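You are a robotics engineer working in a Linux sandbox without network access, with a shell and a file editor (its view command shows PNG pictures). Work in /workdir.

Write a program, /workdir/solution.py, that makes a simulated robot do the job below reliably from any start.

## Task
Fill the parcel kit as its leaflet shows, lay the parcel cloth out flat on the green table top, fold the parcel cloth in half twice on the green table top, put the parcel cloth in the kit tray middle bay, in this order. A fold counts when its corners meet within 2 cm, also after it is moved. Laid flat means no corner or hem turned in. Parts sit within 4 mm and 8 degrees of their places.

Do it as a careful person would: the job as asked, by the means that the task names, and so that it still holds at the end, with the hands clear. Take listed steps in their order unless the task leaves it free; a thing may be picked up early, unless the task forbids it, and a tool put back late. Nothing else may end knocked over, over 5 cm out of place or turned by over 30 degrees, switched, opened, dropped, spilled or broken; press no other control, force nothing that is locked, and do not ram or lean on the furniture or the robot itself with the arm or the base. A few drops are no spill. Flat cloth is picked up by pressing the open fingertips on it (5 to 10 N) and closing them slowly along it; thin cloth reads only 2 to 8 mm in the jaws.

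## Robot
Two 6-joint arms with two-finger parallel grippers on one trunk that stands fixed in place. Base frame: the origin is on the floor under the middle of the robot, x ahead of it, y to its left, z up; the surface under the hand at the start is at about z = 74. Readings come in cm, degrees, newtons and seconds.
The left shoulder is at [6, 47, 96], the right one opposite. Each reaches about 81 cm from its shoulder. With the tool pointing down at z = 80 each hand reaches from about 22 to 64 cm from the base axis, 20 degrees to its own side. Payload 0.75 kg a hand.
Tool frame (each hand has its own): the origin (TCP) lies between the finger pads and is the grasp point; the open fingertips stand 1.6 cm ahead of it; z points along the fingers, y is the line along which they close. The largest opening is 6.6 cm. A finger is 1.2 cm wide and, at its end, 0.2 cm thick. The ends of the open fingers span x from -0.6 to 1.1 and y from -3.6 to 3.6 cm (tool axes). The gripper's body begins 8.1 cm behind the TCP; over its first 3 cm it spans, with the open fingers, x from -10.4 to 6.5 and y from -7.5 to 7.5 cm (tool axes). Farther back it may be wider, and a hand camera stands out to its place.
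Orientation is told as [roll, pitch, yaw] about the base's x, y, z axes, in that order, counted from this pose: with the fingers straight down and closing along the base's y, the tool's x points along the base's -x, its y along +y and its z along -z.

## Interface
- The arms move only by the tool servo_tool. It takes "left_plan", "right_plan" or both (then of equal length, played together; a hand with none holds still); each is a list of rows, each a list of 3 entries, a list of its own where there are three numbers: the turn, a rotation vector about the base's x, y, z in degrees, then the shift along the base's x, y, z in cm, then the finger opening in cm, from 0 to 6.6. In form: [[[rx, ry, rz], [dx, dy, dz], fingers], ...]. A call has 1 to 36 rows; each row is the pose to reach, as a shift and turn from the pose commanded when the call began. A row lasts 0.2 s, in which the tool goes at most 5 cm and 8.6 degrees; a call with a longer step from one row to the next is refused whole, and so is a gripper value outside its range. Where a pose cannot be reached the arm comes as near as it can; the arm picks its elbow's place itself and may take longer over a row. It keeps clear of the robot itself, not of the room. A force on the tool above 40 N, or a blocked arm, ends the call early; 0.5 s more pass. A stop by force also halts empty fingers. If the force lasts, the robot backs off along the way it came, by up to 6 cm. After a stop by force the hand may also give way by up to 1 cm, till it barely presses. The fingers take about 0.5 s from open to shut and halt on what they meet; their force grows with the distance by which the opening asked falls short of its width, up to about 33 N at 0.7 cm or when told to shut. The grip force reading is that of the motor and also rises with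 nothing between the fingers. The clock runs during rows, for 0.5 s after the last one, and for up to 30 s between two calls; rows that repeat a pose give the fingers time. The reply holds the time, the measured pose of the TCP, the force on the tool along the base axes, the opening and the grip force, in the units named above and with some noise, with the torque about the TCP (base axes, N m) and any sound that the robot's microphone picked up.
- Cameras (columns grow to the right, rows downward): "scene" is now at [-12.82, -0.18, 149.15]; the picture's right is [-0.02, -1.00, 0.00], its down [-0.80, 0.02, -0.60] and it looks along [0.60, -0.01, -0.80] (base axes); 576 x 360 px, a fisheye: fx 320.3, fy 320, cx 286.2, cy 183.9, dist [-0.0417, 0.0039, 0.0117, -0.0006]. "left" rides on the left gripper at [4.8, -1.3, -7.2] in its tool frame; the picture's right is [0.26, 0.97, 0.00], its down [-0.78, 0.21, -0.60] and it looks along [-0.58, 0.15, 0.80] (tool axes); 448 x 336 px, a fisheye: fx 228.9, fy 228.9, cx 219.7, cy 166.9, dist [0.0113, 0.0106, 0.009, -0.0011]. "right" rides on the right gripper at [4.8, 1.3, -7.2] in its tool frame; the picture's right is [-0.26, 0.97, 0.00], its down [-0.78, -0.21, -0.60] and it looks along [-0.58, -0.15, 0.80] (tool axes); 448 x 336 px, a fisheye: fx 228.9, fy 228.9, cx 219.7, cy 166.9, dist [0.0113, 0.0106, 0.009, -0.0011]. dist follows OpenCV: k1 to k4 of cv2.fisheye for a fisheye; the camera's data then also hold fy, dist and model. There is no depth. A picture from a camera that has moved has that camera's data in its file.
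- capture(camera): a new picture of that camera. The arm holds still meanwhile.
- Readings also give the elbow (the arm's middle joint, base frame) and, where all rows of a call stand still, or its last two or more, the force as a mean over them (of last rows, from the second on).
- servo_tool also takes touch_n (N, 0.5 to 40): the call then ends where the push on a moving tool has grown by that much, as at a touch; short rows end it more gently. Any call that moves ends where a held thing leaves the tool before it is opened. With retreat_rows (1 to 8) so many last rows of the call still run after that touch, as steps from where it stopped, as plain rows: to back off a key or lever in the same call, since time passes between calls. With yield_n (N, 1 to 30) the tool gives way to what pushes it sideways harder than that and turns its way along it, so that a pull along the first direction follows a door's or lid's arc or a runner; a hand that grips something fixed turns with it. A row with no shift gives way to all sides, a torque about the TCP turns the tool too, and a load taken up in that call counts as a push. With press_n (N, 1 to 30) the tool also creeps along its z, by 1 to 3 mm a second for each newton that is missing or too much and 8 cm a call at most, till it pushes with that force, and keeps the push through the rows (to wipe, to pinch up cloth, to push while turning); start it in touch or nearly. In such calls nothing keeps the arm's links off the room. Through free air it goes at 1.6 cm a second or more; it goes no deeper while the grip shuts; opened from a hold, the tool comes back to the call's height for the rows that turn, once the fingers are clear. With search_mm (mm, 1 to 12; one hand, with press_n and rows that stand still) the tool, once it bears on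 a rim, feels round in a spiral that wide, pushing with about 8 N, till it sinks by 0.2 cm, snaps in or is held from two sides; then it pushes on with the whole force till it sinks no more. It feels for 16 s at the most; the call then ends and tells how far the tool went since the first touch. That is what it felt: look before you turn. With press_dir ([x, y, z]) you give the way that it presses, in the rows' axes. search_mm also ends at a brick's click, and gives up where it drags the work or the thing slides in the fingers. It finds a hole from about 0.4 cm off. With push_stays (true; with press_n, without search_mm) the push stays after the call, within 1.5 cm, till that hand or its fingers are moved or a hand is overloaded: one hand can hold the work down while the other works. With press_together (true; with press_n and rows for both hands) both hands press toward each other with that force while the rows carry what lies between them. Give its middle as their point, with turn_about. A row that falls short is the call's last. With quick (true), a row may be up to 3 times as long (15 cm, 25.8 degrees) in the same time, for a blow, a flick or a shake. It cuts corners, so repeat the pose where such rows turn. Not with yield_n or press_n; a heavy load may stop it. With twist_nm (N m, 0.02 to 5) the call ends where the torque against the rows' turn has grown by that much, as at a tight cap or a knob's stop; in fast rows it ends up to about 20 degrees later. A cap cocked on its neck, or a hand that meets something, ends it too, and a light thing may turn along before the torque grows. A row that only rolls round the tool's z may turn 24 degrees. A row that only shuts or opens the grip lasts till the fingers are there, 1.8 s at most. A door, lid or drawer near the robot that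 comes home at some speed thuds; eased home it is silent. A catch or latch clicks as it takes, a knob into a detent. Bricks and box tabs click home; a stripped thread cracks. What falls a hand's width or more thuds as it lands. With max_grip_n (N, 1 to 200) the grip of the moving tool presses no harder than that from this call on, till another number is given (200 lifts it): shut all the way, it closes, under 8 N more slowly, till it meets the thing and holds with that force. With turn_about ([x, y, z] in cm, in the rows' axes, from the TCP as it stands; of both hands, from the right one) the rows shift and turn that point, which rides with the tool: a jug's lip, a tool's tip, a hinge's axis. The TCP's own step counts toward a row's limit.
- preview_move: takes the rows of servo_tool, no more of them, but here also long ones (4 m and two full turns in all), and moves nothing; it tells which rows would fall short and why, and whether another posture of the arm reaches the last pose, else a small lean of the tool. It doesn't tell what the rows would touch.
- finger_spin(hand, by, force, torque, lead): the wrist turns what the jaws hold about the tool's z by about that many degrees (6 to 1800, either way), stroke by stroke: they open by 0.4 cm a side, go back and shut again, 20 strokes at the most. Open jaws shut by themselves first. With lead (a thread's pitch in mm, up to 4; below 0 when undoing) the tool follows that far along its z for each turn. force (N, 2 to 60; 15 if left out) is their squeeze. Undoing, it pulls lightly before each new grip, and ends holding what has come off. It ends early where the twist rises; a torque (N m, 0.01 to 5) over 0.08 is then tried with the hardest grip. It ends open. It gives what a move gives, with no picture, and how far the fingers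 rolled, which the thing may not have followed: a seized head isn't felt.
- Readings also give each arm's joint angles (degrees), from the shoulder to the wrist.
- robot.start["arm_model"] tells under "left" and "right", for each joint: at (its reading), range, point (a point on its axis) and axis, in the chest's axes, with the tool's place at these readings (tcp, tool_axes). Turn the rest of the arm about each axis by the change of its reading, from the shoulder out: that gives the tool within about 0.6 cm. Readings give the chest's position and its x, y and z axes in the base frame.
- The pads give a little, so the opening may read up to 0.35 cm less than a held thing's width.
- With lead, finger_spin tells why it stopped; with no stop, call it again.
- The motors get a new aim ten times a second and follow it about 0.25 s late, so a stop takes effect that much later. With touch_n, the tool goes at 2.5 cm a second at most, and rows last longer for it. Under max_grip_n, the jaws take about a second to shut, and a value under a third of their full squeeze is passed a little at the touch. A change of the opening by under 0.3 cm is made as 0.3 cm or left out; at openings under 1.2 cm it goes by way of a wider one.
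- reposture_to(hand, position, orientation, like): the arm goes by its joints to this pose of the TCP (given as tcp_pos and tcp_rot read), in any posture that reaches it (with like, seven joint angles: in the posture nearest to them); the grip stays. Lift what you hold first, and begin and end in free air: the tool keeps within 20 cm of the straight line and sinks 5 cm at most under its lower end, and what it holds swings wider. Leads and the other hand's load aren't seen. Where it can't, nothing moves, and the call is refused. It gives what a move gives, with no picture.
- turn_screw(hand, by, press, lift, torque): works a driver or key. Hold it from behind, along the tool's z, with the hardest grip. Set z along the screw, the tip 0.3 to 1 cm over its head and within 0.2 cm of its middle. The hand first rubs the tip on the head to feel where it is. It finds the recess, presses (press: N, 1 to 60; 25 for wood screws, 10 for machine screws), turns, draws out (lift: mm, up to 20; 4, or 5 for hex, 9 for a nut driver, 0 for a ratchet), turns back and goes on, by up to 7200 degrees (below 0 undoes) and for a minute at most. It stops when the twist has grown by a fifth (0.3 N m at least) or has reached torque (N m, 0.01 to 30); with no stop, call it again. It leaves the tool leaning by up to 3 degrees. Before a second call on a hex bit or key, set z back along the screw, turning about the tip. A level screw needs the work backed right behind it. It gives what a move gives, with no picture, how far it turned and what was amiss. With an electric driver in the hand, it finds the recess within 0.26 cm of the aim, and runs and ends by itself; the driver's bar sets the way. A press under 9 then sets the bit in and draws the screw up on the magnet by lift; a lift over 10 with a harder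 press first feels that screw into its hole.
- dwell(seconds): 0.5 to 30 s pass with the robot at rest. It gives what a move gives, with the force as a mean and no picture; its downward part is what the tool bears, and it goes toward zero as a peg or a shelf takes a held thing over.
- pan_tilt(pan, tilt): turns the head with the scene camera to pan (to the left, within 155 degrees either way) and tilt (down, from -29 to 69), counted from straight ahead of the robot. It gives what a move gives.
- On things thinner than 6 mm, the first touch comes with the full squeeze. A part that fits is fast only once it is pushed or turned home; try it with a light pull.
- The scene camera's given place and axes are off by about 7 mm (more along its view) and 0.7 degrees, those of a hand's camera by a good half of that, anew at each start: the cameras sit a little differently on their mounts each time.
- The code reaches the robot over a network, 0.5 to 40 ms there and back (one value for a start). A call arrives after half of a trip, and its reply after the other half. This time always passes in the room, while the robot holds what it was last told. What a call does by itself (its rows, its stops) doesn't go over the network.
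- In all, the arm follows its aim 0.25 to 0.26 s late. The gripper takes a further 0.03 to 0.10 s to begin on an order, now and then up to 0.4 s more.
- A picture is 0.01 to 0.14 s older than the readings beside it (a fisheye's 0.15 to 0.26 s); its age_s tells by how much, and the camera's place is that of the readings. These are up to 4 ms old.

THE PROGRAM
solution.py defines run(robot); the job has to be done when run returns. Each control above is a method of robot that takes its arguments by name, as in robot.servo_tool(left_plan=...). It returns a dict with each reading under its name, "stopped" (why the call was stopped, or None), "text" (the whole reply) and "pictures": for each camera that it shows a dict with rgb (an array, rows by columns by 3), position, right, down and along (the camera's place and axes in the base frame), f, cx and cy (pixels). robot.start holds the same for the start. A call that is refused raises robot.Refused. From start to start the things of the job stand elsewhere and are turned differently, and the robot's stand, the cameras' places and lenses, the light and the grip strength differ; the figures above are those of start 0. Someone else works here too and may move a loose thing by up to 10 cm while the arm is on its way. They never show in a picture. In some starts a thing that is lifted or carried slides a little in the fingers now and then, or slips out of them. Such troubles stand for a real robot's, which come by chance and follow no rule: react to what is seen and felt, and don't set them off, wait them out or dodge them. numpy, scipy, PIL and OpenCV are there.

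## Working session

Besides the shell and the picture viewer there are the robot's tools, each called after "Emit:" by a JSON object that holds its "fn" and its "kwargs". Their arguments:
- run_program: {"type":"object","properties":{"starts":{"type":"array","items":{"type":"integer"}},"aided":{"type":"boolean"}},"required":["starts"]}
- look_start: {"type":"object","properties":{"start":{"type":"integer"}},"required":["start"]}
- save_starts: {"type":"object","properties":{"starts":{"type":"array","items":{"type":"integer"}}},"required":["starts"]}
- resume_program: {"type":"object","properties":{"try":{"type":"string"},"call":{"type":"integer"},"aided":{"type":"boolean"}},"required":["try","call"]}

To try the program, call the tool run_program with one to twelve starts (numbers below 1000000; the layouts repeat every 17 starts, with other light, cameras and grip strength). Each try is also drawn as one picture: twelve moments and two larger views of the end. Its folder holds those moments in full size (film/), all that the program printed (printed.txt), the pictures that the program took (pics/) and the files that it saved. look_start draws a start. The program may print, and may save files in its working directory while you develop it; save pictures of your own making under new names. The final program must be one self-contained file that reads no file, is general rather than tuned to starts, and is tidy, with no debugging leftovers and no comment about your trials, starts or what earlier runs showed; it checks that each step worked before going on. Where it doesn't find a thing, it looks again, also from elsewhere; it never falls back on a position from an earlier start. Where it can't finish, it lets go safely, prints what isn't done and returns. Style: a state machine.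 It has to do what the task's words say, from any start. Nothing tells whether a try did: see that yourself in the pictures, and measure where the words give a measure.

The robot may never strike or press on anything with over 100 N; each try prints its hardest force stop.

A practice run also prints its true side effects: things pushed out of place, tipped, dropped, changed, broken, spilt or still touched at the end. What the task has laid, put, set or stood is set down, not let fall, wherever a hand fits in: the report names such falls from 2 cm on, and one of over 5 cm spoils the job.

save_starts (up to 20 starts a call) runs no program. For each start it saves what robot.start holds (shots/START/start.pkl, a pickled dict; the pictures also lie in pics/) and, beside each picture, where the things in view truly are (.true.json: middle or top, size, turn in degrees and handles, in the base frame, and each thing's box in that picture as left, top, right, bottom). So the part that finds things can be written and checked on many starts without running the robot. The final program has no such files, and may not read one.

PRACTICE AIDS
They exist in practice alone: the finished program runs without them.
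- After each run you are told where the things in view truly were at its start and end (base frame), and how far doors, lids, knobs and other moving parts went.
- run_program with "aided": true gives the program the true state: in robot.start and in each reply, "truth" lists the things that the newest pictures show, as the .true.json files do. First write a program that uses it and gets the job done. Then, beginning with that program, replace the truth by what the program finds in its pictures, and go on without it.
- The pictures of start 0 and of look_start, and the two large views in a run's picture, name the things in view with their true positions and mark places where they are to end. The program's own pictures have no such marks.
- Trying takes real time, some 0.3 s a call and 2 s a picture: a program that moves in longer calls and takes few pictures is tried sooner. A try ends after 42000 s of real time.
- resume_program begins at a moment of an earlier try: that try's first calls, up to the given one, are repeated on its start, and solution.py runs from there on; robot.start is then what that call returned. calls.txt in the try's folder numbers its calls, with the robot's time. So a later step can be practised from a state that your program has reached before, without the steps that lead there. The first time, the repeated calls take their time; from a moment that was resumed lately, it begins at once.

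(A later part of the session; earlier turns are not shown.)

```bash
cd /workdir && cat src/h_cloth.py
```

```text
# ---------------------------------------------------------------- laying out, folding and stowing the cloth

class Cloth:
    """Spreads the cloth by its corners, folds it twice, and lays it in the tray.

    It is folded from far to near, then from right to left, so its four corners end at the near left.
    """

    SIZES = ((SHORT, LONG), (LONG, SHORT / 2), (LONG / 2, SHORT / 2))
    DUTIES = ("the cloth is not laid flat", "its first fold is not made", "its second fold is not made",
              "it is not in the middle bay")

    def __init__(self, rig, finder):
        self.rig, self.finder = rig, finder
        self.hands = Hands(rig, finder.cloth)
        self.outline = self.expected = self.tail = self.pinched = self.closed = None
        self.spans, self.remedies = [], []
        self.rounds = self.diagonal = self.folds = self.slides = self.stage = 0

    @property
    def board(self):
        """Where the leaflet begins, behind the place for the cloth."""
        return apply(self.finder.leaflet.T, [[0, -LEAFLET.WIDTH / 2, 0], [0, 8, 0]])[:, 0].min()

    @property
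    def wall(self):
        """Where the tray begins, to the right of the place for the cloth."""
        return apply(self.finder.tray.T, TRAY.pieces()[0])[:, 1].max()

    @property
    def place(self):
        """Where the middle of the flat cloth is to lie."""
        front = self.finder.front
        near = np.clip(front + 0.45 * (self.board - front - SHORT), front + 0.4, max(23, front + 3))
        return on_table((near + SHORT / 2, max(9.3, self.wall + 26)))

    # ------------------------------------------------------------ looking

    def picture(self, arm=None):
        view = self.rig.picture(arm)
        for thing in (self.finder.leaflet, self.finder.tray):
            for piece in thing.shape.pieces():
                view.hide(apply(thing.T, piece), 2)
        dbg.view(self, view)  # DBG
        return view

    def seen(self, *views):
        return Outline(views, self.finder.front, right=min(-48, self.finder.tray.T[1, 3] - 14))

    def expect(self, middle, one, other):
        """Notes a rectangle as the place where the cloth should now be."""
        shares = mesh(*[np.linspace(-0.54, 0.54, 7)] * 2)
        points = (middle + shares[np.abs(shares).max(1) > 0.5] @ (one, other))[:, :2]
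        self.expected = np.maximum(points, (self.finder.front + 0.8, -np.inf))

    def look(self):
        """Looks at the cloth from both sides, and again wherever its border was hidden."""
        rig, finder = self.rig, self.finder
        points, self.expected = self.expected, None
        for arm in rig.arms:
            arm.grip = OPEN
        if points is None:
            rig.park(*rig.arms)
            finder.overview()
            points = self.seen(self.picture()).rim[::10]
        middle, views = points.mean(0), []
        wanted = {arm: points[np.sign(arm.shoulder[1]) * (points - middle)[:, 1] > -3] for arm in rig.arms}
        for distance in (36, 30, 38):
            goals = {arm: rig.viewpoint(arm, on_table((own.min(0) + own.max(0)) / 2), distance,
                                        pitches=(-15, -30, -45, 0), points=on_table(own)) for arm, own in wanted.items()}
            goals = {arm: T for arm, T in goals.items() if T is not None}
            crowded = len(goals) == 2 and apart(*(arm.balls(T, OPEN) for arm, T in goals.items())) < 4
            for group in [{arm: T} for arm, T in goals.items()] if crowded else [goals]:
                rig.go_all(({rig.other(arm): rig.other(arm).park for arm in group} if crowded else {}) | group)
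                views += [self.picture(arm) for arm in group]
            scene = self.picture()
            self.outline = self.seen(scene, *views)
            hidden = self.outline.rim[~self.outline.sure]
            if len(hidden) < 12:
                break
            hidden = hidden[norm(hidden - hidden[len(hidden) // 2]) < 15]
            wanted = {min(rig.arms, key=lambda arm: norm(arm.shoulder[:2] - hidden.mean(0))): hidden}
        finder.cloth.shape, finder.cloth.T = Heap(self.outline.chart, self.outline.mask), np.eye(4)
        dbg.outline(self, [scene] + views)  # DBG

    def approach(self, grabs, poses):
        """Brings the hands over their pinches, makes sure that the cloth still lies as it did, and gives their views."""
        self.hands.hover({arm: shifted(T, -grabs[arm].draw) for arm, T in poses.items()},
                         {arm: grab.opening for arm, grab in grabs.items()})
        views = {arm: self.picture(arm) for arm in grabs}
        inner = on_table(self.outline.chart.xy[cv2.erode(np.uint8(self.outline.mask), np.ones((7, 7))) > 0], 0.15)
        gone = Outline.STEP ** 2 * max((view.sees(inner) & (sample(view.covered(), view.pixel(inner)) < 0.2)).sum()
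                                       for view in views.values())
        log('gone', gone)  # DBG
        if gone > 15:
            raise Retry("the cloth has been moved")
        return views

    def offset(self, view, ear, reach):
        """How far from an ear's supposed tip the view shows its outermost edges to meet; nothing, if not within reach."""
        try:
            now = Outline([view], self.finder.front, ear.tip)
        except Retry:
            return np.zeros(3)
        axes = np.array([ear.along, ear.across])
        rim, tip = (on_table(now.rim[now.sure]) - ear.tip) @ axes.T, np.zeros(2)
        for radius in (reach + 3, 4.5):
            near = rim[norm(rim - tip) < radius]
            if len(near) < 20:
                return np.zeros(3)
            tip = np.percentile(near, 10, axis=0)
        log('offset', ear.tip[:2], tip, len(near), norm(near - tip).min())  # DBG
        return tip @ axes * (norm(tip) < reach and norm(near - tip).min() < 1.8)

    def inspect(self):
        """Tells the step that the cloth is ready for."""
        self.look()
        leeway = np.clip((len(self.remedies) - 4) / 8, 0, 1)
        margins = ((1.3, 1.3 + 0.7 * leeway, 1.2 + 0.4 * leeway, 1.1 + 0.8 * leeway), (2.4, 3.5, 2.5), (2.8, 3.5, 2.5))
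        fault = self.outline.fault(self.SIZES[self.folds], *margins[self.folds])
        fault = dbg.verdict(self, fault)  # DBG
        if not fault:
            self.stage = self.folds + 1
            return ("fold", "fold over", "stow")[self.folds]
        print(f"the cloth is not {'folded well' if self.folds else 'flat'} yet: {fault}")
        self.folds = self.slides = self.stage = 0
        self.remedies.append(self.remedy(margins[0][-1]))
        return self.remedies[-1]

    def remedy(self, chamfer):
        """The next step towards a flat cloth, of whose corners only so much may be missing."""
        outline, since = self.outline, list(itertools.takewhile(lambda step: step != "spread", self.remedies[::-1]))
        if not self.remedies:
            return "draw out"
        if (since[:1] == ["pull"] and len(since) > 1 and since[1] != "draw out" and since.count("untuck") < 3
                and outline.chamfers(outline.quad()).max() > chamfer and not outline.fault(self.SIZES[0], 2.2, 3.0, 2.0)):
            return "untuck"
        log('frame', outline.frame(), outline.area / LONG / SHORT)  # DBG
        if since[:4] != ["pull"] * 4 and outline.area > 0.45 * LONG * SHORT and outline.frame()[0] < 10:
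            return "pull"
        return "spread"

    # ------------------------------------------------------------ spreading

    def draw_out(self):
        """Drags the heap's near lobes apart and towards the robot, which bares the corners that lie in them."""
        hands, points = self.hands, self.outline.chart.xy[self.outline.mask]
        for kind, near, aside in itertools.product((Grab, Touch), (max(29, self.finder.front + 9), 34), (0, -4)):
            ends = on_table((near, max(5 + aside, self.wall + 24))) + np.outer((1, -1), 17 * Y)
            grabs = {}
            for arm, outward, end in zip(self.rig.arms, (150, -127), ends):
                reach = points @ turn(2, outward)[:2, 0]
                start = on_table(points[reach > reach.max() - 3].mean(0))
                way = start + np.array([(0, 0, 0), (0.15, 0.35, 0), (0.35, 0.7, 0), (0.65, 0.92, 0), (1, 1, 0)]) * (end - start)
                grabs[arm] = kind.skid(way, heading(way - arm.shoulder) + 90, 1.8, 30)
            cost, plan = hands.plan(grabs)
            log('draw way', [g.point[:2] for g in grabs.values()], ends[:, :2].tolist(), cost)  # DBG
            if plan:
                self.approach(grabs, plan[0])
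                hands.drag(plan, 7)
                self.expect(ends.mean(0) + 11 * X, 28 * X, 38 * Y)
                return "inspect"
        return "spread"

    def taut(self, indices, scores, middle, axes, inset):
        """The ways of two fingertips that stand so far inside opposite corners, and draw them to their places."""
        outline, starts, ends = self.outline, [], []
        for k in (self.diagonal, self.diagonal + 2):
            back = inset + 1.2 * (scores[k] < 0.2)
            starts.append(outline.foothold(indices[k] + (-1) ** k * int(back / outline.STEP), inset))
            back = np.sqrt(max(norm(starts[-1][:2] - outline.rim[indices[k]]) ** 2 - inset ** 2, inset ** 2))
            over = dbg.V.get('over', 0.9)
            ends.append(middle + (((-1, -1), (1, -1), (1, 1), (-1, 1))[k]
                                  * (np.array((LONG, SHORT)) * (0.5 + over / 50) - (back, inset))) @ axes)
        shares, (first, last) = np.linspace(0, 1, 4), ((a - b) / 2 for a, b in (starts, ends))
        halves = (turn(2, shares * wrap(heading(last) - heading(first))) @ unit(first)
                  * np.linspace(norm(first), norm(last), 4)[:, None])
        middles = np.linspace(np.mean(starts, 0), np.mean(ends, 0), 4)
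        return sorted((middles + halves, middles - halves), key=lambda way: -way[:, 1].sum())

    def pull(self):
        """Presses the fingertips on two opposite corners, and draws the diagonal between them taut."""
        hands, (_, indices, scores) = self.hands, self.outline.frame()
        tips = on_table(self.outline.rim[indices])
        yaw = heading((-1, 1, 1, -1) @ tips)
        axes = turn(2, yaw + np.clip(wrap(90 - yaw, 180), -40, 40)).T[:2]
        self.diagonal = 1 - self.diagonal if self.remedies[-2] == "pull" else norm(tips[:2] - tips[2:]).argmin()
        if len(self.remedies) == 2: self.diagonal = dbg.V.get('first', self.diagonal)  # DBG
        for inset, aside in itertools.product((1.6, 2.6, 3.6), (0, -2.5, 2.5)):
            ways = self.taut(indices, scores, self.place + aside * Y, axes, inset)
            grabs = {arm: Touch.skid(way, np.full(4, heading(way.mean(0) - arm.shoulder) + 90), 0, 15)
                     for arm, way in zip(self.rig.arms, ways)}
            cost, plan = hands.plan(grabs)
            log('pull way', self.diagonal, inset, aside, [way[[0, -1], :2].tolist() for way in ways], cost, plan and [list(plan[k].values()) for k in (0, -1)])  # DBG
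            if plan:
                self.approach(grabs, plan[0])
                hands.drag(plan, dbg.V.get('pull force', 6))
                dbg.status('pulled')  # DBG
                self.tail = None
                self.expect(self.place + aside * Y, LONG * axes[0], SHORT * axes[1])
                return "inspect"
        self.remedies.append("spread")
        return "spread"

    def untuck(self):
        """Lifts the cloth behind its worst corner, so that this hangs free, and lays it back trailing."""
        hands, quad = self.hands, self.outline.quad()
        chamfers = self.outline.chamfers(quad)
        tip, inward, depth = quad[chamfers.argmax()], bisectors(quad)[chamfers.argmax()], np.clip(2 * chamfers.max() + 2.5, 5, 9)
        grab, landing = (Grab(tip + share * depth * inward, heading(inward) + 90, 4.5, slack=15) for share in (1, 1.7))
        grab.stops = [*(grab.point + np.array([(0, 1), (0.3, 0.6)]) @ (depth * inward, (depth + 1) * Z)), landing]
        grab.spins = np.zeros(3)
        for arm in sorted(self.rig.arms, key=lambda arm: hands.ease(arm, grab)):
            cost, plan = hands.plan({arm: grab})
            log('untuck way', arm.name, tip[:2], chamfers, cost)  # DBG
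            if plan:
                self.approach({arm: grab}, plan[0])
                hands.take({arm: grab}, plan[0], 0.12)
                hands.lay({arm: landing}, plan[1:])
                self.expected = self.outline.rim[::10]
                return "inspect"
        self.remedies.append("spread")
        return "spread"

    def pairs(self):
        """Pairs of corners, the most promising first: those that look most like the ends of a long hem."""
        found, last = [], np.array(self.spans[-2:])
        short = 0.25 if self.spans and last[-1] < 32.5 else 1.0 if len(last) == 2 and (abs(last - 36) < 4).all() else 0.6
        for a, b in itertools.combinations(self.outline.corners()[:7], 2):
            share, angle = self.outline.between(a.point, b.point), abs(wrap(a.inward - b.inward))
            adjacent, long = expit(28 * (0.39 - share)), expit(60 * share - 0.06 * angle - 10)
            value = 0.1 + adjacent * (long + short * (1 - long))
            for corner in (a, b):
                value *= np.interp(corner.score, (0, 0.1, 0.2, 0.4, 0.55), (0.3, 0.45, 0.7, 1.1, 1.25))
                if self.tail is not None and (corner.point - self.outline.middle) @ self.tail > 4:
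                    value *= 1.25
            if self.tail is not None and last[-1] >= 40:
                value *= 1 if sum(norm(self.pinched - corner.point).min() < 8 for corner in (a, b)) == 1 else 0.1
            if 17 < norm(b.point - a.point) < LONG + 2.5:
                found.append((value, a, b))
        return sorted(found, key=lambda entry: -entry[0])

    @staticmethod
    def corner_grab(corner):
        return Grab(corner.point + 2.3 * turn(2, corner.inward)[:, 0], corner.inward + 90, 4.4,
                    slack=30 if corner.score > 0.2 else 45)

    def lift_plan(self, corners):
        """The grabs that bring two corners up side by side, and to which side the cloth will trail from them."""
        left, right = self.rig.arms
        grabs = {arm: self.corner_grab(corner) for arm, corner in corners.items()}
        line, middle = grabs[left].point - grabs[right].point, (grabs[left].point + grabs[right].point) / 2
        body = sum(c.score * turn(2, c.inward)[:, 0] for c in corners.values()) + 0.02 * (self.outline.middle - middle)
        sense, swivel = np.sign(np.cross(body, line)[2]), wrap(90 - heading(line))
        shares = np.array([0, 0.33, 0.66, 1])
        centres = middle + shares[:, None] * (on_table((36, 6)) - middle) + (7 + 25 * shares[:, None]) * Z
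        for arm, side in ((left, 1), (right, -1)):
            spin = np.clip(wrap(90 - 90 * sense - 45 * side * sense - corners[arm].inward - swivel), -50, 50)
            grabs[arm].stops = [*(centres + side * 0.46 * turn(2, shares * swivel) @ line),
                                on_table((35 - 12 * sense, 9 + 18 * side), 1)]
< truncated lines 261-326 >
... if smoothing}
            plan = hands.onward({arm: [*(way + span / 2 * side), *([landings[arm]] if smoothing else [])]
                                 for arm, side in sides.items()})
            if plan:
                break
        log('lay', span, sense, near, length, smoothing, back, aside, plan and list(plan[-1].values()))  # DBG
        if landings:
            hands.lay(landings, plan)
        else:
            hands.carry(plan)
            hands.release(rig.arms)
        self.tail, self.pinched = sense * X, end + np.outer((0.5, -0.5), span * Y)
        self.spans.append(span)
        self.expect(middle, X * depth, Y * max(span + 6, 34))

    def fetch(self):
        """Brings the cloth within reach of both hands, or shakes it up, by taking it with one."""
        hands, options = self.hands, []
        middle, shake = self.outline.middle, self.rounds % 8 == 0
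        for corner, arm in itertools.product(self.outline.corners()[:7], self.rig.arms):
            grab = self.corner_grab(corner)
            lead = unit(on_table((36, 3)) - middle)
            end = on_table((36, 3), 1) + 9 * lead
            grab.stops = [grab.point + 6 * Z, *([on_table((33, 3 - 8 * arm.sign), 44)] * shake), end + 6 * Z, end]
            grab.spins = np.zeros(len(grab.stops))
            options.append((hands.ease(arm, grab) / 3 - 3 * unit(corner.point - middle) @ lead - corner.score, arm, grab))
        for _, arm, grab in sorted(options, key=lambda entry: entry[0])[:6]:
            plan = hands.plan({arm: grab})[1]
            if plan:
                log('fetch', arm.name, grab.point, grab.stops[-1])  # DBG
                self.approach({arm: grab}, plan[0])
                hands.take({arm: grab}, plan[0], 0.12)
                self.finder.cloth.T = self.tail = None
                hands.carry(plan[1:], 2.5)
                hands.release([arm])
                return "inspect"
        raise Retry("no hand reaches the cloth")

    def put_down(self):
        """After a mishap: lowers what the hands still hold onto the middle of the table, and frees them."""
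        rig, hands = self.rig, self.hands
        arms, self.expected = hands.holding, None
        for arm in rig.arms:
            if arm not in arms:
                rig.fingers({arm: max(arm.width, 3.0)})
                rig.rise(arm)
        if len(arms) == 1:
            rig.park(rig.other(arms[0]))
        tips = np.array([apply(arm.tcp, PAD) for arm in arms])
        if arms and (tips[:, 2].max() > TABLE + 4 or tips[:, 1].max() < self.wall):
            middle, height = tips.mean(0), tips[:, 2].max() - TABLE
            offsets = (tips - middle) * (1, 1, 0)
            offsets *= 15 / max(15, norm(offsets[0]))
            lifts = [on_table(middle, 36), on_table((38, 2), 36)] * int(middle[1] < self.wall + 5)
            for x, y in ((29, 6), (33, 9), (27, 0), (36, 3)):
                way = np.array((lifts or [on_table((42, y), min(height, 36))])
                               + [on_table((x + 7, y), min(height, 36) / 2 + 1), on_table((x, y), 1)])
                plan = hands.onward({arm: way + offset for arm, offset in zip(arms, offsets)})
                if plan:
                    hands.carry(plan)
                    break
            self.tail = None
        if arms:
            hands.release(arms)

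    # ------------------------------------------------------------ folding

    def crease_grabs(self, ends, way, lift):
        """The grabs that lift the cloth by the crease between its ends, and take the crease's middle along a way."""
        across, grabs = unit(ends[0] - ends[1]), {}
        swivel, half = wrap(90 - heading(across)), norm(ends[0] - ends[1]) / 2 - 2.6
        for arm, sense in zip(self.rig.arms, (1, -1)):
            grab = grabs[arm] = Grab(ends.mean(0) + sense * half * across, heading(across) + 90, 4.5)
            middle = ends.mean(0) + lift * Z
            grab.stops = np.vstack([middle + sense * half * across, (middle + way[0]) / 2 + sense * half * turn(2, swivel / 2) @ across,
                                    way + sense * half * Y])
            grab.spins = swivel * np.r_[0, 0.5, np.ones(len(way))]
        return grabs

    def fold(self):
        """Pinches the cloth at both ends of the crease, lifts it so that it hangs double, and lays it down trailing."""
        hands, quad, hang = self.hands, self.outline.quad(), SHORT / 2 - 2.2
        middles = (quad + np.roll(quad, -1, 0)) / 2
        ends = max((middles[::2], middles[1::2]), key=lambda ends: norm(ends[0] - ends[1]))
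        for x, y in itertools.product((0, 1.5, -1.5), (13.5, 11.5)):
            tips = on_table((max(29.5, self.finder.front + 6.5) + x, y))
            grabs = self.crease_grabs(ends[np.argsort(-ends[:, 1])], grazing(tips, hang, tips[0] - 20.5), hang + 5.5)
            cost, plan = hands.plan(grabs)
            log('fold way', ends[:, :2].round(1).tolist(), tips[:2], cost)  # DBG
            if plan:
                break
        else:
            print("the hands do not reach the crease")
            self.remedies.append("pull" if self.remedies[-2:] != ["pull"] * 2 else "spread")
            return self.remedies[-1]
        self.approach(grabs, plan[0])
        dbg.status('before fold')  # DBG
        hands.take(grabs, plan[0], 0.12)
        dbg.quick(self, 'f-taken')  # DBG
        self.finder.cloth.T = self.tail = None
        hands.carry(plan[1:4], 2.0)
        self.rig.call("dwell", seconds=0.5)
        dbg.quick(self, 'f-hanging')  # DBG
        hands.carry(plan[4:6], 1.5)
        dbg.quick(self, 'f-grazed')  # DBG
        hands.carry(plan[6:], 1.5)
        dbg.quick(self, 'f-landed')  # DBG
        hands.loosen(grabs, 3.0, 0.1 * Z, 2.5 * (X + Z))
        dbg.quick(self, 'f-released')  # DBG
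        self.expect(tips + SHORT / 4 * X, SHORT / 2 * X, LONG * Y)
        self.folds = 1
        return "inspect"

    def fold_over(self):
        """Lifts the strip's right end with both hands, and turns it over onto the left end, which it draws near."""
        rig, hands, quad = self.rig, self.hands, self.outline.quad()
        start, end = (row[np.argsort(row[:, 0])] for row in np.split(quad[np.argsort(quad[:, 1])], 2))
        along = unit(end[1] - start[1])
        across = np.cross(along, Z)
        ears = {rig.left: Ear(start[0], along, across, 0, (-0.6, 1.5)), rig.right: Ear(start[1], along, -across, 0, (-0.6, 1.6))}
        grabs = {arm: ear.pinch(4.7, 1.2) for arm, ear in ears.items()}
        arc = np.array([(-22.5, 22), (-18.5, 19), (-9, 13), (-3, 5.5), (0, 1.5)]) @ (along, Z)
        for y in max(5, self.wall + 24.5) + np.array([0, 1.5, -1.5]):
            move = (y - grabs[rig.left].shut[1]) * along
            for grab in grabs.values():
                grab.stops, grab.spins = grab.shut + np.vstack([3 * along + 6 * Z, move + arc]), np.zeros(6)
            cost, plan = hands.plan(grabs)
            log('fold over way', start[:, :2].round(1).tolist(), y, cost, plan and list(plan[0].values()))  # DBG
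            if plan:
                break
        else:
            print("the hands do not reach the end of the folded cloth")
            self.folds = 0
            return "spread"
        views = self.approach(grabs, plan[0])
        poses = {arm: shifted(T, self.offset(views[arm], ears[arm], 2.5)) for arm, T in plan[0].items()}
        dbg.quick(self, 'before')  # DBG
        hands.take(grabs, poses, 0.24, {rig.left: 0.62})
        dbg.quick(self, 'taken', rig.left)  # DBG
        self.finder.cloth.T = None
        hands.carry(plan[1:-1], 2.2)
        tail = Ear(start[0] + move + 7.7 * along, -along, across, 0, (0, 0))
        corner = tail.tip + self.offset(self.picture(rig.left), tail, 4)
        dbg.quick(self, 'aim', None, corner)  # DBG
        pads = {arm: apply(arm.tcp, PAD) * (1, 1, 0) for arm in grabs}
        goal = on_table(corner - 3.65 * along + 1.9 * across, 1.5) - pads[rig.left]
        hands.carry(hands.onward({arm: [pad + goal + 1.5 * Z, pad + goal] for arm, pad in pads.items()}), 1.0)
        hands.loosen(grabs, 2.4, 1.2 * along, along + 3 * Z)
        dbg.quick(self, 'folded', rig.left)  # DBG
        self.expect(corner - LONG / 4 * along + SHORT / 4 * across, LONG / 2 * along, SHORT / 2 * across)
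        self.folds, self.closed = 2, -along
        rig.slide(rig.right, shifted(rig.right.tcp, 4 * Z - 14 * Y))
        for margin in (norm(start[1] - start[0]) - 1.9, 1.9):
            grab = Ear(corner + 0.4 * Z, -along, across, 0, (-0.35, margin)).pinch(OPEN, -2)
            plan = hands.onward({rig.left: [grab]})
            log('wipe', margin, plan and list(plan[0].values()), plan and rig.clearance(rig.left, plan[0][rig.left][None], OPEN, [self.finder.cloth]))  # DBG
            if plan:
                hands.wipe({rig.left: grab}, plan[0])
                dbg.quick(self, 'wiped')  # DBG
        return "inspect"

    # ------------------------------------------------------------ stowing

    def packet(self):
        """The packet's corners, the middle of its closed edge, and the direction in which that edge faces."""
        quad = self.outline.quad()
        middles = (quad + np.roll(quad, -1, 0)) / 2
        k = (unit(middles - quad.mean(0)) @ self.closed).argmax()
        self.closed = unit(middles[k] - middles[k - 2])
        return quad, middles[k], self.closed

    def bay(self):
        """The middle of the tray on the table, and the direction along its bays towards the robot."""
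        T = self.finder.tray.T
        return on_table(pos(T)), -np.sign(T[0, 0]) * T[:3, 0]

    def lane(self, quad, goal, swivel):
        """The places of the packet's middle, and its turns, on a smooth way to the goal between tray and leaflet."""
        tray, leaflet, middle = self.finder.tray, self.finder.leaflet, quad.mean(0)
        rim = np.vstack(np.linspace(quad, np.roll(quad, 1, 0), 9)) - middle
        gate = (apply(tray.T, TRAY.half) + apply(leaflet.T, -LEAFLET.WIDTH / 2 * Y)) / 2
        marks = np.array([middle, *[gate, on_table((goal[0], self.wall))] * int(middle[1] > self.wall), goal])
        arcs = np.r_[0, np.cumsum(norm(np.diff(marks[:, :2], axis=0)))]
        shares = np.linspace(0, 1, 3 + 2 * int(arcs[-1] / 8))
        way = np.array([*(np.interp(shares * arcs[-1], arcs, marks[:, k]) for k in (0, 1)), swivel * shares]).T

        def misfit(inner):
            way[1:-1] = inner.reshape(-1, 3)
            swept, steps = apply(pose(on_table(way, 1), turn(2, way[:, 2])), rim), np.diff(way, axis=0) * (1, 1, 0.2)
            gaps = np.minimum(box_distance(apply(inv(tray.T), swept)[..., :2], TRAY.half[:2]), leaflet.distance(swept))
            return np.r_[0.4 * steps.ravel(), np.diff(steps, axis=0).ravel(), np.maximum(3.5 - gaps, 0).ravel()]

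        misfit(least_squares(misfit, way[1:-1].flatten(), max_nfev=30).x)
        gap = 3.5 - misfit(way[1:-1].copy())[6 * len(way) - 9:].max()  # DBG
        dbg.V['gap'] = gap  # DBG
        return on_table(way[::2]), way[::2, 2]

    def slide(self):
        """Slides the packet round the tray to behind its far wall, turning its closed edge towards the middle bay."""
        hands, arm = self.hands, self.rig.right
        (quad, edge, closed), (centre, inward) = self.packet(), self.bay()
        middle, swivel = quad.mean(0), wrap(heading(inward) - heading(closed))
        goal = centre - (16.4 + norm(edge - middle)) * inward
        way, spins = self.lane(quad, goal, swivel)
        grab = Grab.skid(way + turn(2, spins) @ (2.2 * np.cross(Z, closed)), heading(closed) + 90 + spins, 6.0)
        cost, plan = hands.plan({arm: grab})
        log('slide way', middle[:2], swivel, 'gap', dbg.V['gap'], np.c_[way[:, :2], spins].round(0).tolist(), cost)  # DBG
        if not plan:
            raise Retry("the right hand cannot slide the packet")
        self.approach({arm: grab}, plan[0])
        dbg.quick(self, 'before slide')  # DBG
        hands.drag(plan, 7)
        dbg.quick(self, 'slid')  # DBG
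        self.closed, self.slides = inward, self.slides + 1
        self.expect(goal, LONG / 2 * inward, SHORT / 2 * np.cross(Z, inward))
        return "inspect"

    def stow(self):
        """Pinches the packet's closed edge, and tows it over the far wall into the middle bay."""
        rig, hands, finder, arm = self.rig, self.hands, self.finder, self.rig.right
        finder.follow(finder.tray, rig.picture())
        (quad, edge, closed), (centre, inward) = self.packet(), self.bay()
        side, swivel = np.cross(Z, inward), wrap(heading(inward) - heading(closed))
        beyond, aside = (centre - edge) @ inward, (quad.mean(0) - centre) @ side
        log('packet', beyond, aside, swivel)  # DBG
        if abs(beyond - 17.4) > 2.2 + self.slides / 4 or max(abs(aside), abs(swivel) / 7) > 1 + self.slides / 2:
            return "slide"
        grab = Ear(edge, -closed, np.cross(Z, closed), 0, (-0.65, 0)).pinch(5.5, 1.2)
        way = np.array([(-13, 7.5), (-6, 7), (0, 5.5), (4, 3.8), (11.3 - grab.opening + 0.5, 1.8)]) @ (inward, Z)
        grab.stops, grab.spins = np.vstack([grab.shut + 1.5 * inward + 6 * Z, centre + way]), swivel * np.r_[0, np.ones(5)]
        cost, plan = hands.plan({arm: grab})
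        log('stow way', edge[:2], cost, plan and [plan[0][arm], plan[-1][arm]])  # DBG
        if not plan:
            raise Retry("the right hand cannot tow the packet into the tray")
        self.approach({arm: grab}, plan[0])
        dbg.quick(self, 's-before')  # DBG
        hands.take({arm: grab}, plan[0], 0.28)
        dbg.quick(self, 's-taken', arm)  # DBG
        finder.cloth.T = None
        hands.carry(plan[1:3], 1.5)
        dbg.scene(self, 's-raised')  # DBG
        hands.carry(plan[3:5], 1.5)
        dbg.scene(self, 's-half')  # DBG
        hands.carry(plan[5:], 1.5)
        dbg.quick(self, 's-landed', arm)  # DBG
        hands.loosen([arm], 3.0, 1.2 * inward + 0.3 * Z, 3.5 * Z)
        dbg.quick(self, 's-opened')  # DBG
        return "check"

    def check(self):
        """Looks whether the packet lies in the middle bay, inside its walls."""
        rig, tray = self.rig, self.finder.tray
        floor = apply(tray.T, mesh(np.linspace(-7, 7, 15), np.linspace(-5, 5, 11), [TRAY.FLOOR + 1]))
        walls = apply(tray.T, TRAY.lines[np.abs(TRAY.lines[:, 1]) < 10, :3])
        rig.right.grip = OPEN
        goal = rig.viewpoint(rig.right, pos(tray.T), 28, pitches=(-30, -15, -45, 0), points=walls)
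        if goal is not None:
            rig.go(rig.right, goal)
        view = rig.picture(rig.right)
        filled, covered = ((sample(view.share("cloth", "white", "tinted"), view.pixel(points)) > 0.5)[view.sees(points)]
                           for points in (floor, walls))
        log('check', filled.sum(), len(filled), covered.sum(), len(covered)); dbg.view(self, view, 'check'); dbg.quick(self, 'stowed')  # DBG
        if filled.sum() < 0.4 * len(filled) + 1:
            raise Retry("the packet is not in the middle bay")
        self.stage = len(self.DUTIES)
        return "finish"
```

```bash
cd /workdir && cat dev/dbg.py && cat dev/build.py
```

```text
import numpy as np, pickle, cv2, time, os
from PIL import Image
np.set_printoptions(suppress=True,linewidth=220,precision=2)
QUIET=[False]; ECHO=[False]; STATE={'t':0,'n':0}
def fmt(a):
    if isinstance(a,np.ndarray) and a.shape==(4,4):
        return 'P(%.2f %.2f %.2f|x %.1f|z %.3f %.3f %.3f)'%(*a[:3,3],np.degrees(np.arctan2(a[1,0],a[0,0])),*a[:3,2])
    if isinstance(a,(float,np.floating)): return '%.2f'%a
    if isinstance(a,(list,tuple)): return '('+' '.join(fmt(x) for x in a)+')'
    return str(a)
def log(*a):
    s='[%d %.0f] '%(STATE['n'],STATE['t'])+' '.join(fmt(x) for x in a)
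    if ECHO[0]: print(s)
    elif not QUIET[0]:
        with open('log.txt','a') as f: f.write(s+'\n')
def keep(name,obj):
    if ECHO[0] or QUIET[0]: return
    os.makedirs('keep',exist_ok=True)
    pickle.dump(obj,open('keep/%s.pkl'%name,'wb'))
def overlay(view,items=(),z=1):
    im=view.rgb.copy(); im[view.hidden>0]=im[view.hidden>0]//2+np.uint8([0,0,50])
    im=cv2.resize(im,None,fx=z,fy=z,interpolation=cv2.INTER_CUBIC)
    for k,it in enumerate(items):
        P=it[0].edges(it[1],view.eye)[0] if isinstance(it,tuple) else np.reshape(it,(-1,3))
        for u in (view.pixel(P)+.5)*z-.5: cv2.circle(im,(int(round(u[0])),int(round(u[1]))),1 if isinstance(it,tuple) else 2,[(0,255,255),(255,255,0),(255,0,255)][k%3],-1)
    return im
def snap(name,view,items=()):
    if ECHO[0] or QUIET[0]: return
    os.makedirs('dbg',exist_ok=True)
    im=view if isinstance(view,np.ndarray) else overlay(view,items,2)
    Image.fromarray(im).save('dbg/%04d_%s.jpg'%(STATE['n'],name.replace(' ','_')),quality=90)
def truth(thing):
    """the true entry nearest to a thing's supposed middle, as text"""
    try:
        T=thing.T;m=thing.middle if hasattr(thing.shape,'length') else T[:3,3]-T[:3,2]*thing.shape.half[2]
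        t=min((t for t in STATE['truth'] if t['name']==thing.shape.name),key=lambda t:np.linalg.norm(t['centre']-m))
        return 'mine-true %s true %s yaw %s tilt %s'%((m-t['centre']).round(2),t['centre'],t.get('yaw'),t.get('tilt'))
    except Exception as e: return ''
def _shared(G): return {k:v for k,v in G.items() if k in ('TRAY','BLACK','PINK','REEL','BOTTLE','CANDLE','WAX','SEAL','LEAFLET')}
def checkpoint(job,state,G):
    if ECHO[0] or QUIET[0]: return
    ids={id(v):k for k,v in _shared(G).items()};ids[id(job.rig.robot)]='robot'
    class P(pickle.Pickler):
        def persistent_id(s,o):
            if isinstance(o,type) and G.get(o.__name__) is o: return 'class '+o.__name__
            return ids.get(id(o))
        def reducer_override(s,o):
            if type(o).__name__=='View': return (object.__new__,(type(o),),dict(o.__dict__,maps=None))
            return NotImplemented
    os.makedirs('keep',exist_ok=True)
    P(open('keep/ck%04d.pkl'%STATE['n'],'wb'),2).dump((job,state,dict(STATE)))
def restore(path,robot,G):
    class U(pickle.Unpickler):
        def persistent_load(s,k): return robot if k=='robot' else G[k[6:]] if k.startswith('class ') else G[k]
    job,state,st=U(open(path,'rb')).load();STATE.update(st)
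    import glob; fs=glob.glob(os.path.dirname(path)+'/view*.pkl')
    if fs: BIAS[0]=pickle.load(open(sorted(fs)[-1],'rb'))['bias']
    return job,state
def resumed(robot,G):
    """(job,state) if this run is a resume; dev/resume.json maps 'time' of the moment to a checkpoint"""
    import glob,json
    if robot.start.get('time',0)<1: return None
    best=None
    for d in open('/workdir/dev/resume.txt').read().split():
        for l in open(f'/workdir/runs/{d}/log.txt'):
            if ' CHECKPOINT ' in l:
                w=l.split();k=w.index('CHECKPOINT');miss=abs(float(w[k+2])-robot.start['left_tcp_pos'][0])+abs(float(w[k+3])-robot.start['right_tcp_pos'][1])+abs(float(w[k+4])-robot.start['time'])/20
                if best is None or miss<=best[0]: best=(miss,f'/workdir/runs/{d}/keep/ck%04d.pkl'%int(w[k+1]))
    job,state=restore(best[1],robot,G);log('resumed',best)
    return job,state
def mark(job,state,G):
    log('STATE',state,'CHECKPOINT',STATE['n'],job.rig.left.fk(job.rig.left.q)[0,3],job.rig.right.fk(job.rig.right.q)[1,3],float(STATE['t']))
    checkpoint(job,state,G)
# ---- cloth
V={}; BIAS=[np.eye(4)]
def tc():
    return next((t for t in STATE.get('truth') or [] if t['name']=='parcel cloth'),None)
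def own():
    t=tc(); return None if not t or 'own_corners' not in t else np.array(t['own_corners'])@BIAS[0][:3,:3].T+BIAS[0][:3,3]
def view(c,v,name='v'):
    if ECHO[0] or QUIET[0]: return
    name+='-'+(v.arm.name if v.arm else 'scene'); snap(name,v.rgb)
    if V.get('keep'): keep('view%04d_%s'%(STATE['n'],name),dict(rgb=v.rgb,lens=v.lens,frame=v.frame,hidden=v.hidden,reference=v.reference,arm=v.arm and v.arm.name,truth=STATE.get('truth') or [],tcps=[b.tcp for b in c.rig.arms],bias=BIAS[0],tray=c.rig.things[0].T,leaflet=c.rig.things[3].T))
def status(name):
    C=own()
    if C is not None:
        D=np.linalg.norm(C[:,None]-C,axis=-1)
        log('TRUE',name,C.round(2).tolist(),'open',tc()['lies_open'],'top',tc()['top_z'],'d01 %.1f d32 %.1f d03 %.1f d12 %.1f max %.1f'%(D[0,1],D[3,2],D[0,3],D[1,2],D.max()))
def shots(c,name):
    if not V.get('shots'): return
    for a in [a for a in c.rig.arms if a.tcp[0,3]>18 and abs(a.tcp[1,3])<56][:2]+[None]*(name!='pinched'): view(c,c.rig.picture(a),name)
    status(name); log('widths',[a.width for a in c.rig.arms],[a.tcp[:3,3] for a in c.rig.arms])
def crease(c,across):
    C=own()
    if C is None: return ''
    out=[]
    for a,b in (c.rig.arms,c.rig.arms[::-1]):
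        p,q=[x.tcp[:3,:3]@(.25,0,1.6)+x.tcp[:3,3] for x in (a,b)]; d=(C-p)@across; near=np.linalg.norm(C-p,axis=1)<np.linalg.norm(C-q,axis=1)
        out.append(d[near].round(2).tolist())
    return 'true offsets %s'%out
def outline(c,vs):
    status('look')
    if ECHO[0] or QUIET[0]: return
    o=c.outline; m=o.middle; H=27; st=H/195; g=np.arange(H,-H,-st)[:390]; P=np.stack(np.meshgrid(g+m[0],g+m[1],[74.15],indexing='ij'),-1)[:,:,0]; acc=0;w=0
    for v in vs:
        k=v.sees(P)*(1/np.linalg.norm(P-v.eye,axis=-1))**8; u=v.pixel(P).astype(np.float32); acc=acc+k[...,None]*cv2.remap(v.rgb,u[...,0],u[...,1],cv2.INTER_LINEAR); w=w+k
    im=np.ascontiguousarray(np.uint8(acc/(w[...,None]+1e-40))); U=lambda p:(int(round((m[1]+H-p[1])/st)),int(round((m[0]+H-p[0])/st)))
    for p,s in zip(o.rim,o.sure): cv2.circle(im,U(p),0,(0,0,255) if s else (255,0,255))
    for k,p in enumerate(own() if own() is not None else []): cv2.circle(im,U(p),2,(255,0,0),-1); cv2.putText(im,str(k),U(p-(2,0,0)),0,.4,(255,0,0),1)
    for k in o.corners()[:6]:
        a=np.radians(k.inward); cv2.line(im,U(k.point),U(k.point+2.3*np.array([np.cos(a),np.sin(a),0])),(0,255,255),1); cv2.putText(im,'%d'%(100*k.score),U(k.point+(1,0,0)),0,.45,(255,255,0),1)
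    cv2.putText(im,'%.0f %.0f'%tuple(m[:2]),(300,385),0,.45,(255,255,255),1); snap('top',im)
def behind(corner,folds,share):
    """the true verdict, where there is one"""
    C=own()
    if C is None or not V.get('true behind'): return share
    near=C[np.argsort(np.linalg.norm(C[:,:2]-corner[:2],axis=1))[:2*folds]]
    low=near[:,2].min()<75.6; log('true behind',low,near[:,2]); return float(low)
def quick(c,name,arm=None,corner=None):
    "perhaps one hand picture, and the true tips"
    if not V.get('quick'): return
    if arm: view(c,c.rig.picture(arm),name)
    C=own(); nm=np.linalg.norm
    if C is None: return
    D=nm(C[:,None]-C,axis=-1); H=nm(C[:,None,:2]-C[:,:2],axis=-1); P=np.array([.25,0,1.6])
    near=[(a.name[0],k,t.round(1).tolist()) for a in c.rig.arms for k in range(4) for t in [a.tcp[:3,:3].T@(C[k]-a.tcp[:3,3])-P] if nm(t)<8 and a.width<3]
    log('XP',name,'spread %.1f (3d %.1f)'%(H.max(),D.max()),'rel',(C-np.r_[C[:,:2].mean(0),74]).round(1).tolist(),'mean',C.mean(0)[:2],*(['corner',corner[:2]] if corner is not None else []),*(['tool',near,[a.width for a in c.rig.arms]] if near else []))
    return H.max()
def scene(c,name):
    if V.get('quick'): view(c,c.rig.picture(),name); quick(c,name)
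def trace(rig,name):
    C=own() if V.get('trace') and name=='servo_tool' and not (ECHO[0] or QUIET[0]) else None
    if C is not None:
        import json
        with open('trace.txt','a') as f: f.write(json.dumps([STATE['n'],C.round(2).tolist(),[(a.tcp[:3,:3]@(.25,0,1.6)+a.tcp[:3,3]).round(2).tolist()+[a.width] for a in rig.arms],tc()['lies_open']])+'\n')
RR=np.array([(-14.6,20.6),(14.6,20.6),(14.6,-20.6),(-14.6,-20.6)])
def errors(C):
    "how far each true corner lies inward of the best rectangle: (across, along)"
    best=None; C=C[:,:2]; norm=lambda a:np.linalg.norm(a,axis=-1)
    for M in (RR,RR*(1,-1)):
        for drop in (None,0,1,2,3):
            k=[i for i in range(4) if i!=drop]; a=M[k]-M[k].mean(0); b=C[k]-C[k].mean(0)
            t=np.arctan2((a[:,0]*b[:,1]-a[:,1]*b[:,0]).sum(),(a*b).sum()); Q=np.array([[np.cos(t),-np.sin(t)],[np.sin(t),np.cos(t)]])
            d=((M-M[k].mean(0))@Q.T+C[k].mean(0)-C)@Q*np.sign(M); s=np.minimum(norm(d),1.2).sum()
            if best is None or s<best[0]: best=(s,d)
    return best[1]
def verdict(c,fault):
    C=own()
    if C is None or ECHO[0] or QUIET[0]: return fault
    if c.folds:
        log('XP verdict',c.folds,fault); quick(c,'looked')
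        return None if V.get('go on') else fault
    e=errors(C); worst=np.linalg.norm(e,axis=1).max()
    log('XP verdict',0,fault,'| worst %.1f'%worst,e.round(1).tolist(),'z',(C[:,2]-74).round(1).tolist(),'open',tc()['lies_open'],c.remedies)
    if not fault and worst>1.5 and V.get('veto',0)>0: V['veto']-=1; return 'VETO'
    return fault
import glob,sys,re
# usage: build.py [final | driver.py]
src=''.join(open(f).read() for f in sorted(glob.glob('/workdir/src/*.py')))
open('/workdir/dev/lib.py','w').write(src)
a=sys.argv[1] if len(sys.argv)>1 else None
if a=='final': src=''.join(l for l in src.splitlines(True) if not l.rstrip().endswith('# DBG'))
elif a and a!='dev': src+='\n\n'+open(a).read()
if a: open('/workdir/solution.py','w').write(src)
```

```bash
cd /workdir && sed -n 255,330p src/h_cloth.py
```

```text
        shares = np.array([0, 0.33, 0.66, 1])
        centres = middle + shares[:, None] * (on_table((36, 6)) - middle) + (7 + 25 * shares[:, None]) * Z
        for arm, side in ((left, 1), (right, -1)):
            spin = np.clip(wrap(90 - 90 * sense - 45 * side * sense - corners[arm].inward - swivel), -50, 50)
            grabs[arm].stops = [*(centres + side * 0.46 * turn(2, shares * swivel) @ line),
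                                on_table((35 - 12 * sense, 9 + 18 * side), 1)]
            grabs[arm].spins = np.r_[shares, 1] * (swivel + spin)
        return grabs, sense

    def choose(self):
        """The best pair of corners that the hands can take: grabs, plan and side; None if there is none."""
        left, right = self.rig.arms
        pairs, ease, options = self.pairs(), {}, []
        least = 0.18 if norm(self.outline.middle - on_table((36, 5))) > 13 else 0
        for value, a, b in pairs:
            for corners in ({left: a, right: b}, {left: b, right: a}):
                for key in corners.items():
                    if key not in ease:
                        ease[key] = self.hands.ease(key[0], self.corner_grab(key[1]))
                if unit(corners[left].point - corners[right].point)[1] > -0.45 and value > least * pairs[0][0]:
                    options.append((sum(ease[key] for key in corners.items()) / 6 - np.log(value), corners))
        for cost, corners in sorted(options, key=lambda entry: entry[0])[:6]:
            if np.isfinite(cost):
                grabs, sense = self.lift_plan(corners)
                effort, plan = self.hands.plan(grabs)
                log('pair', cost, effort, sense, [(a.name, c.point[:2], c.inward, c.score) for a, c in corners.items()])  # DBG
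                if plan:
                    return grabs, plan, sense
        return None

    def hang(self, tips):
        """How far the cloth hangs down between the hands."""
        view, drops = self.picture(), np.arange(45, 15, -0.5)
        points = np.linspace(*tips, 15)[:, None] - drops[:, None] * Z
        covered = (sample(view.covered(), view.pixel(points)) * view.sees(points)).mean(0) > 0.25
        log('hang', drops[covered.argmax()], covered.any())  # DBG
        return np.clip(drops[covered.argmax()] - 1 if covered.any() else SHORT - 3, 24, LONG - 3)

    def spread(self):
        """Lifts two corners, stretches the cloth between them and lays it down trailing."""
        hands = self.hands
        self.rounds += 1
        choice = self.choose()
        if not choice or self.rounds % 8 == 0:
            return "fetch"
        grabs, plan, sense = choice
        self.approach(grabs, plan[0])
        hands.take(grabs, plan[0], 0.12)
        self.finder.cloth.T = None
        hands.carry(plan[1:-1], 2.5)
        self.lay_out(hands.stretch(plan[-2]), sense)
        return "inspect"

    def lay_out(self, span, sense):
        """Lays down the cloth that hangs between the hands, trailing from them along x with this sense."""
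        rig, hands, front = self.rig, self.hands, self.finder.front
        sides = dict(zip(rig.arms, (Y, -Y)))
        length = SHORT - 3 if span < 40 else 23.0
        if span <= 32.5:
            hands.carry(hands.onward({arm: [on_table((35, 4), 44) + span / 2 * side] for arm, side in sides.items()}), 2.5)
            length = self.hang([apply(arm.tcp, PAD) for arm in rig.arms])
        depth = min(length + 3, SHORT)
        least = front + (1.3 if front < 20 else 2.5)
        near = np.clip(self.board - SHORT - 4.4, least, max(23, least)) + (SHORT - depth) / 2
        drag = np.clip(self.board - 0.5 - near - depth if sense > 0 else near - 17.8, 2.0, 5)
        for smoothing, back, aside in itertools.product((True, False), (0, 1.5, 3.5), (0, -2.5, 3)):
            middle = on_table((near + depth / 2, max(9.3 if span > 32.5 else 6, self.wall + 8 + span / 2) + aside))
            end = middle - sense * (depth / 2 - 3 - back) * X
            way = trailing(end, sense * X, length, drag, length + 3 - depth)
            way = way if smoothing else np.vstack([way, end + 0.8 * Z])
            landings = {arm: Grab(end + span / 2 * side, upright_yaw(arm.tcp) + 90, 4.6, slack=30)
                        for arm, side in sides.items() if smoothing}
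            plan = hands.onward({arm: [*(way + span / 2 * side), *([landings[arm]] if smoothing else [])]
                                 for arm, side in sides.items()})
            if plan:
                break
```

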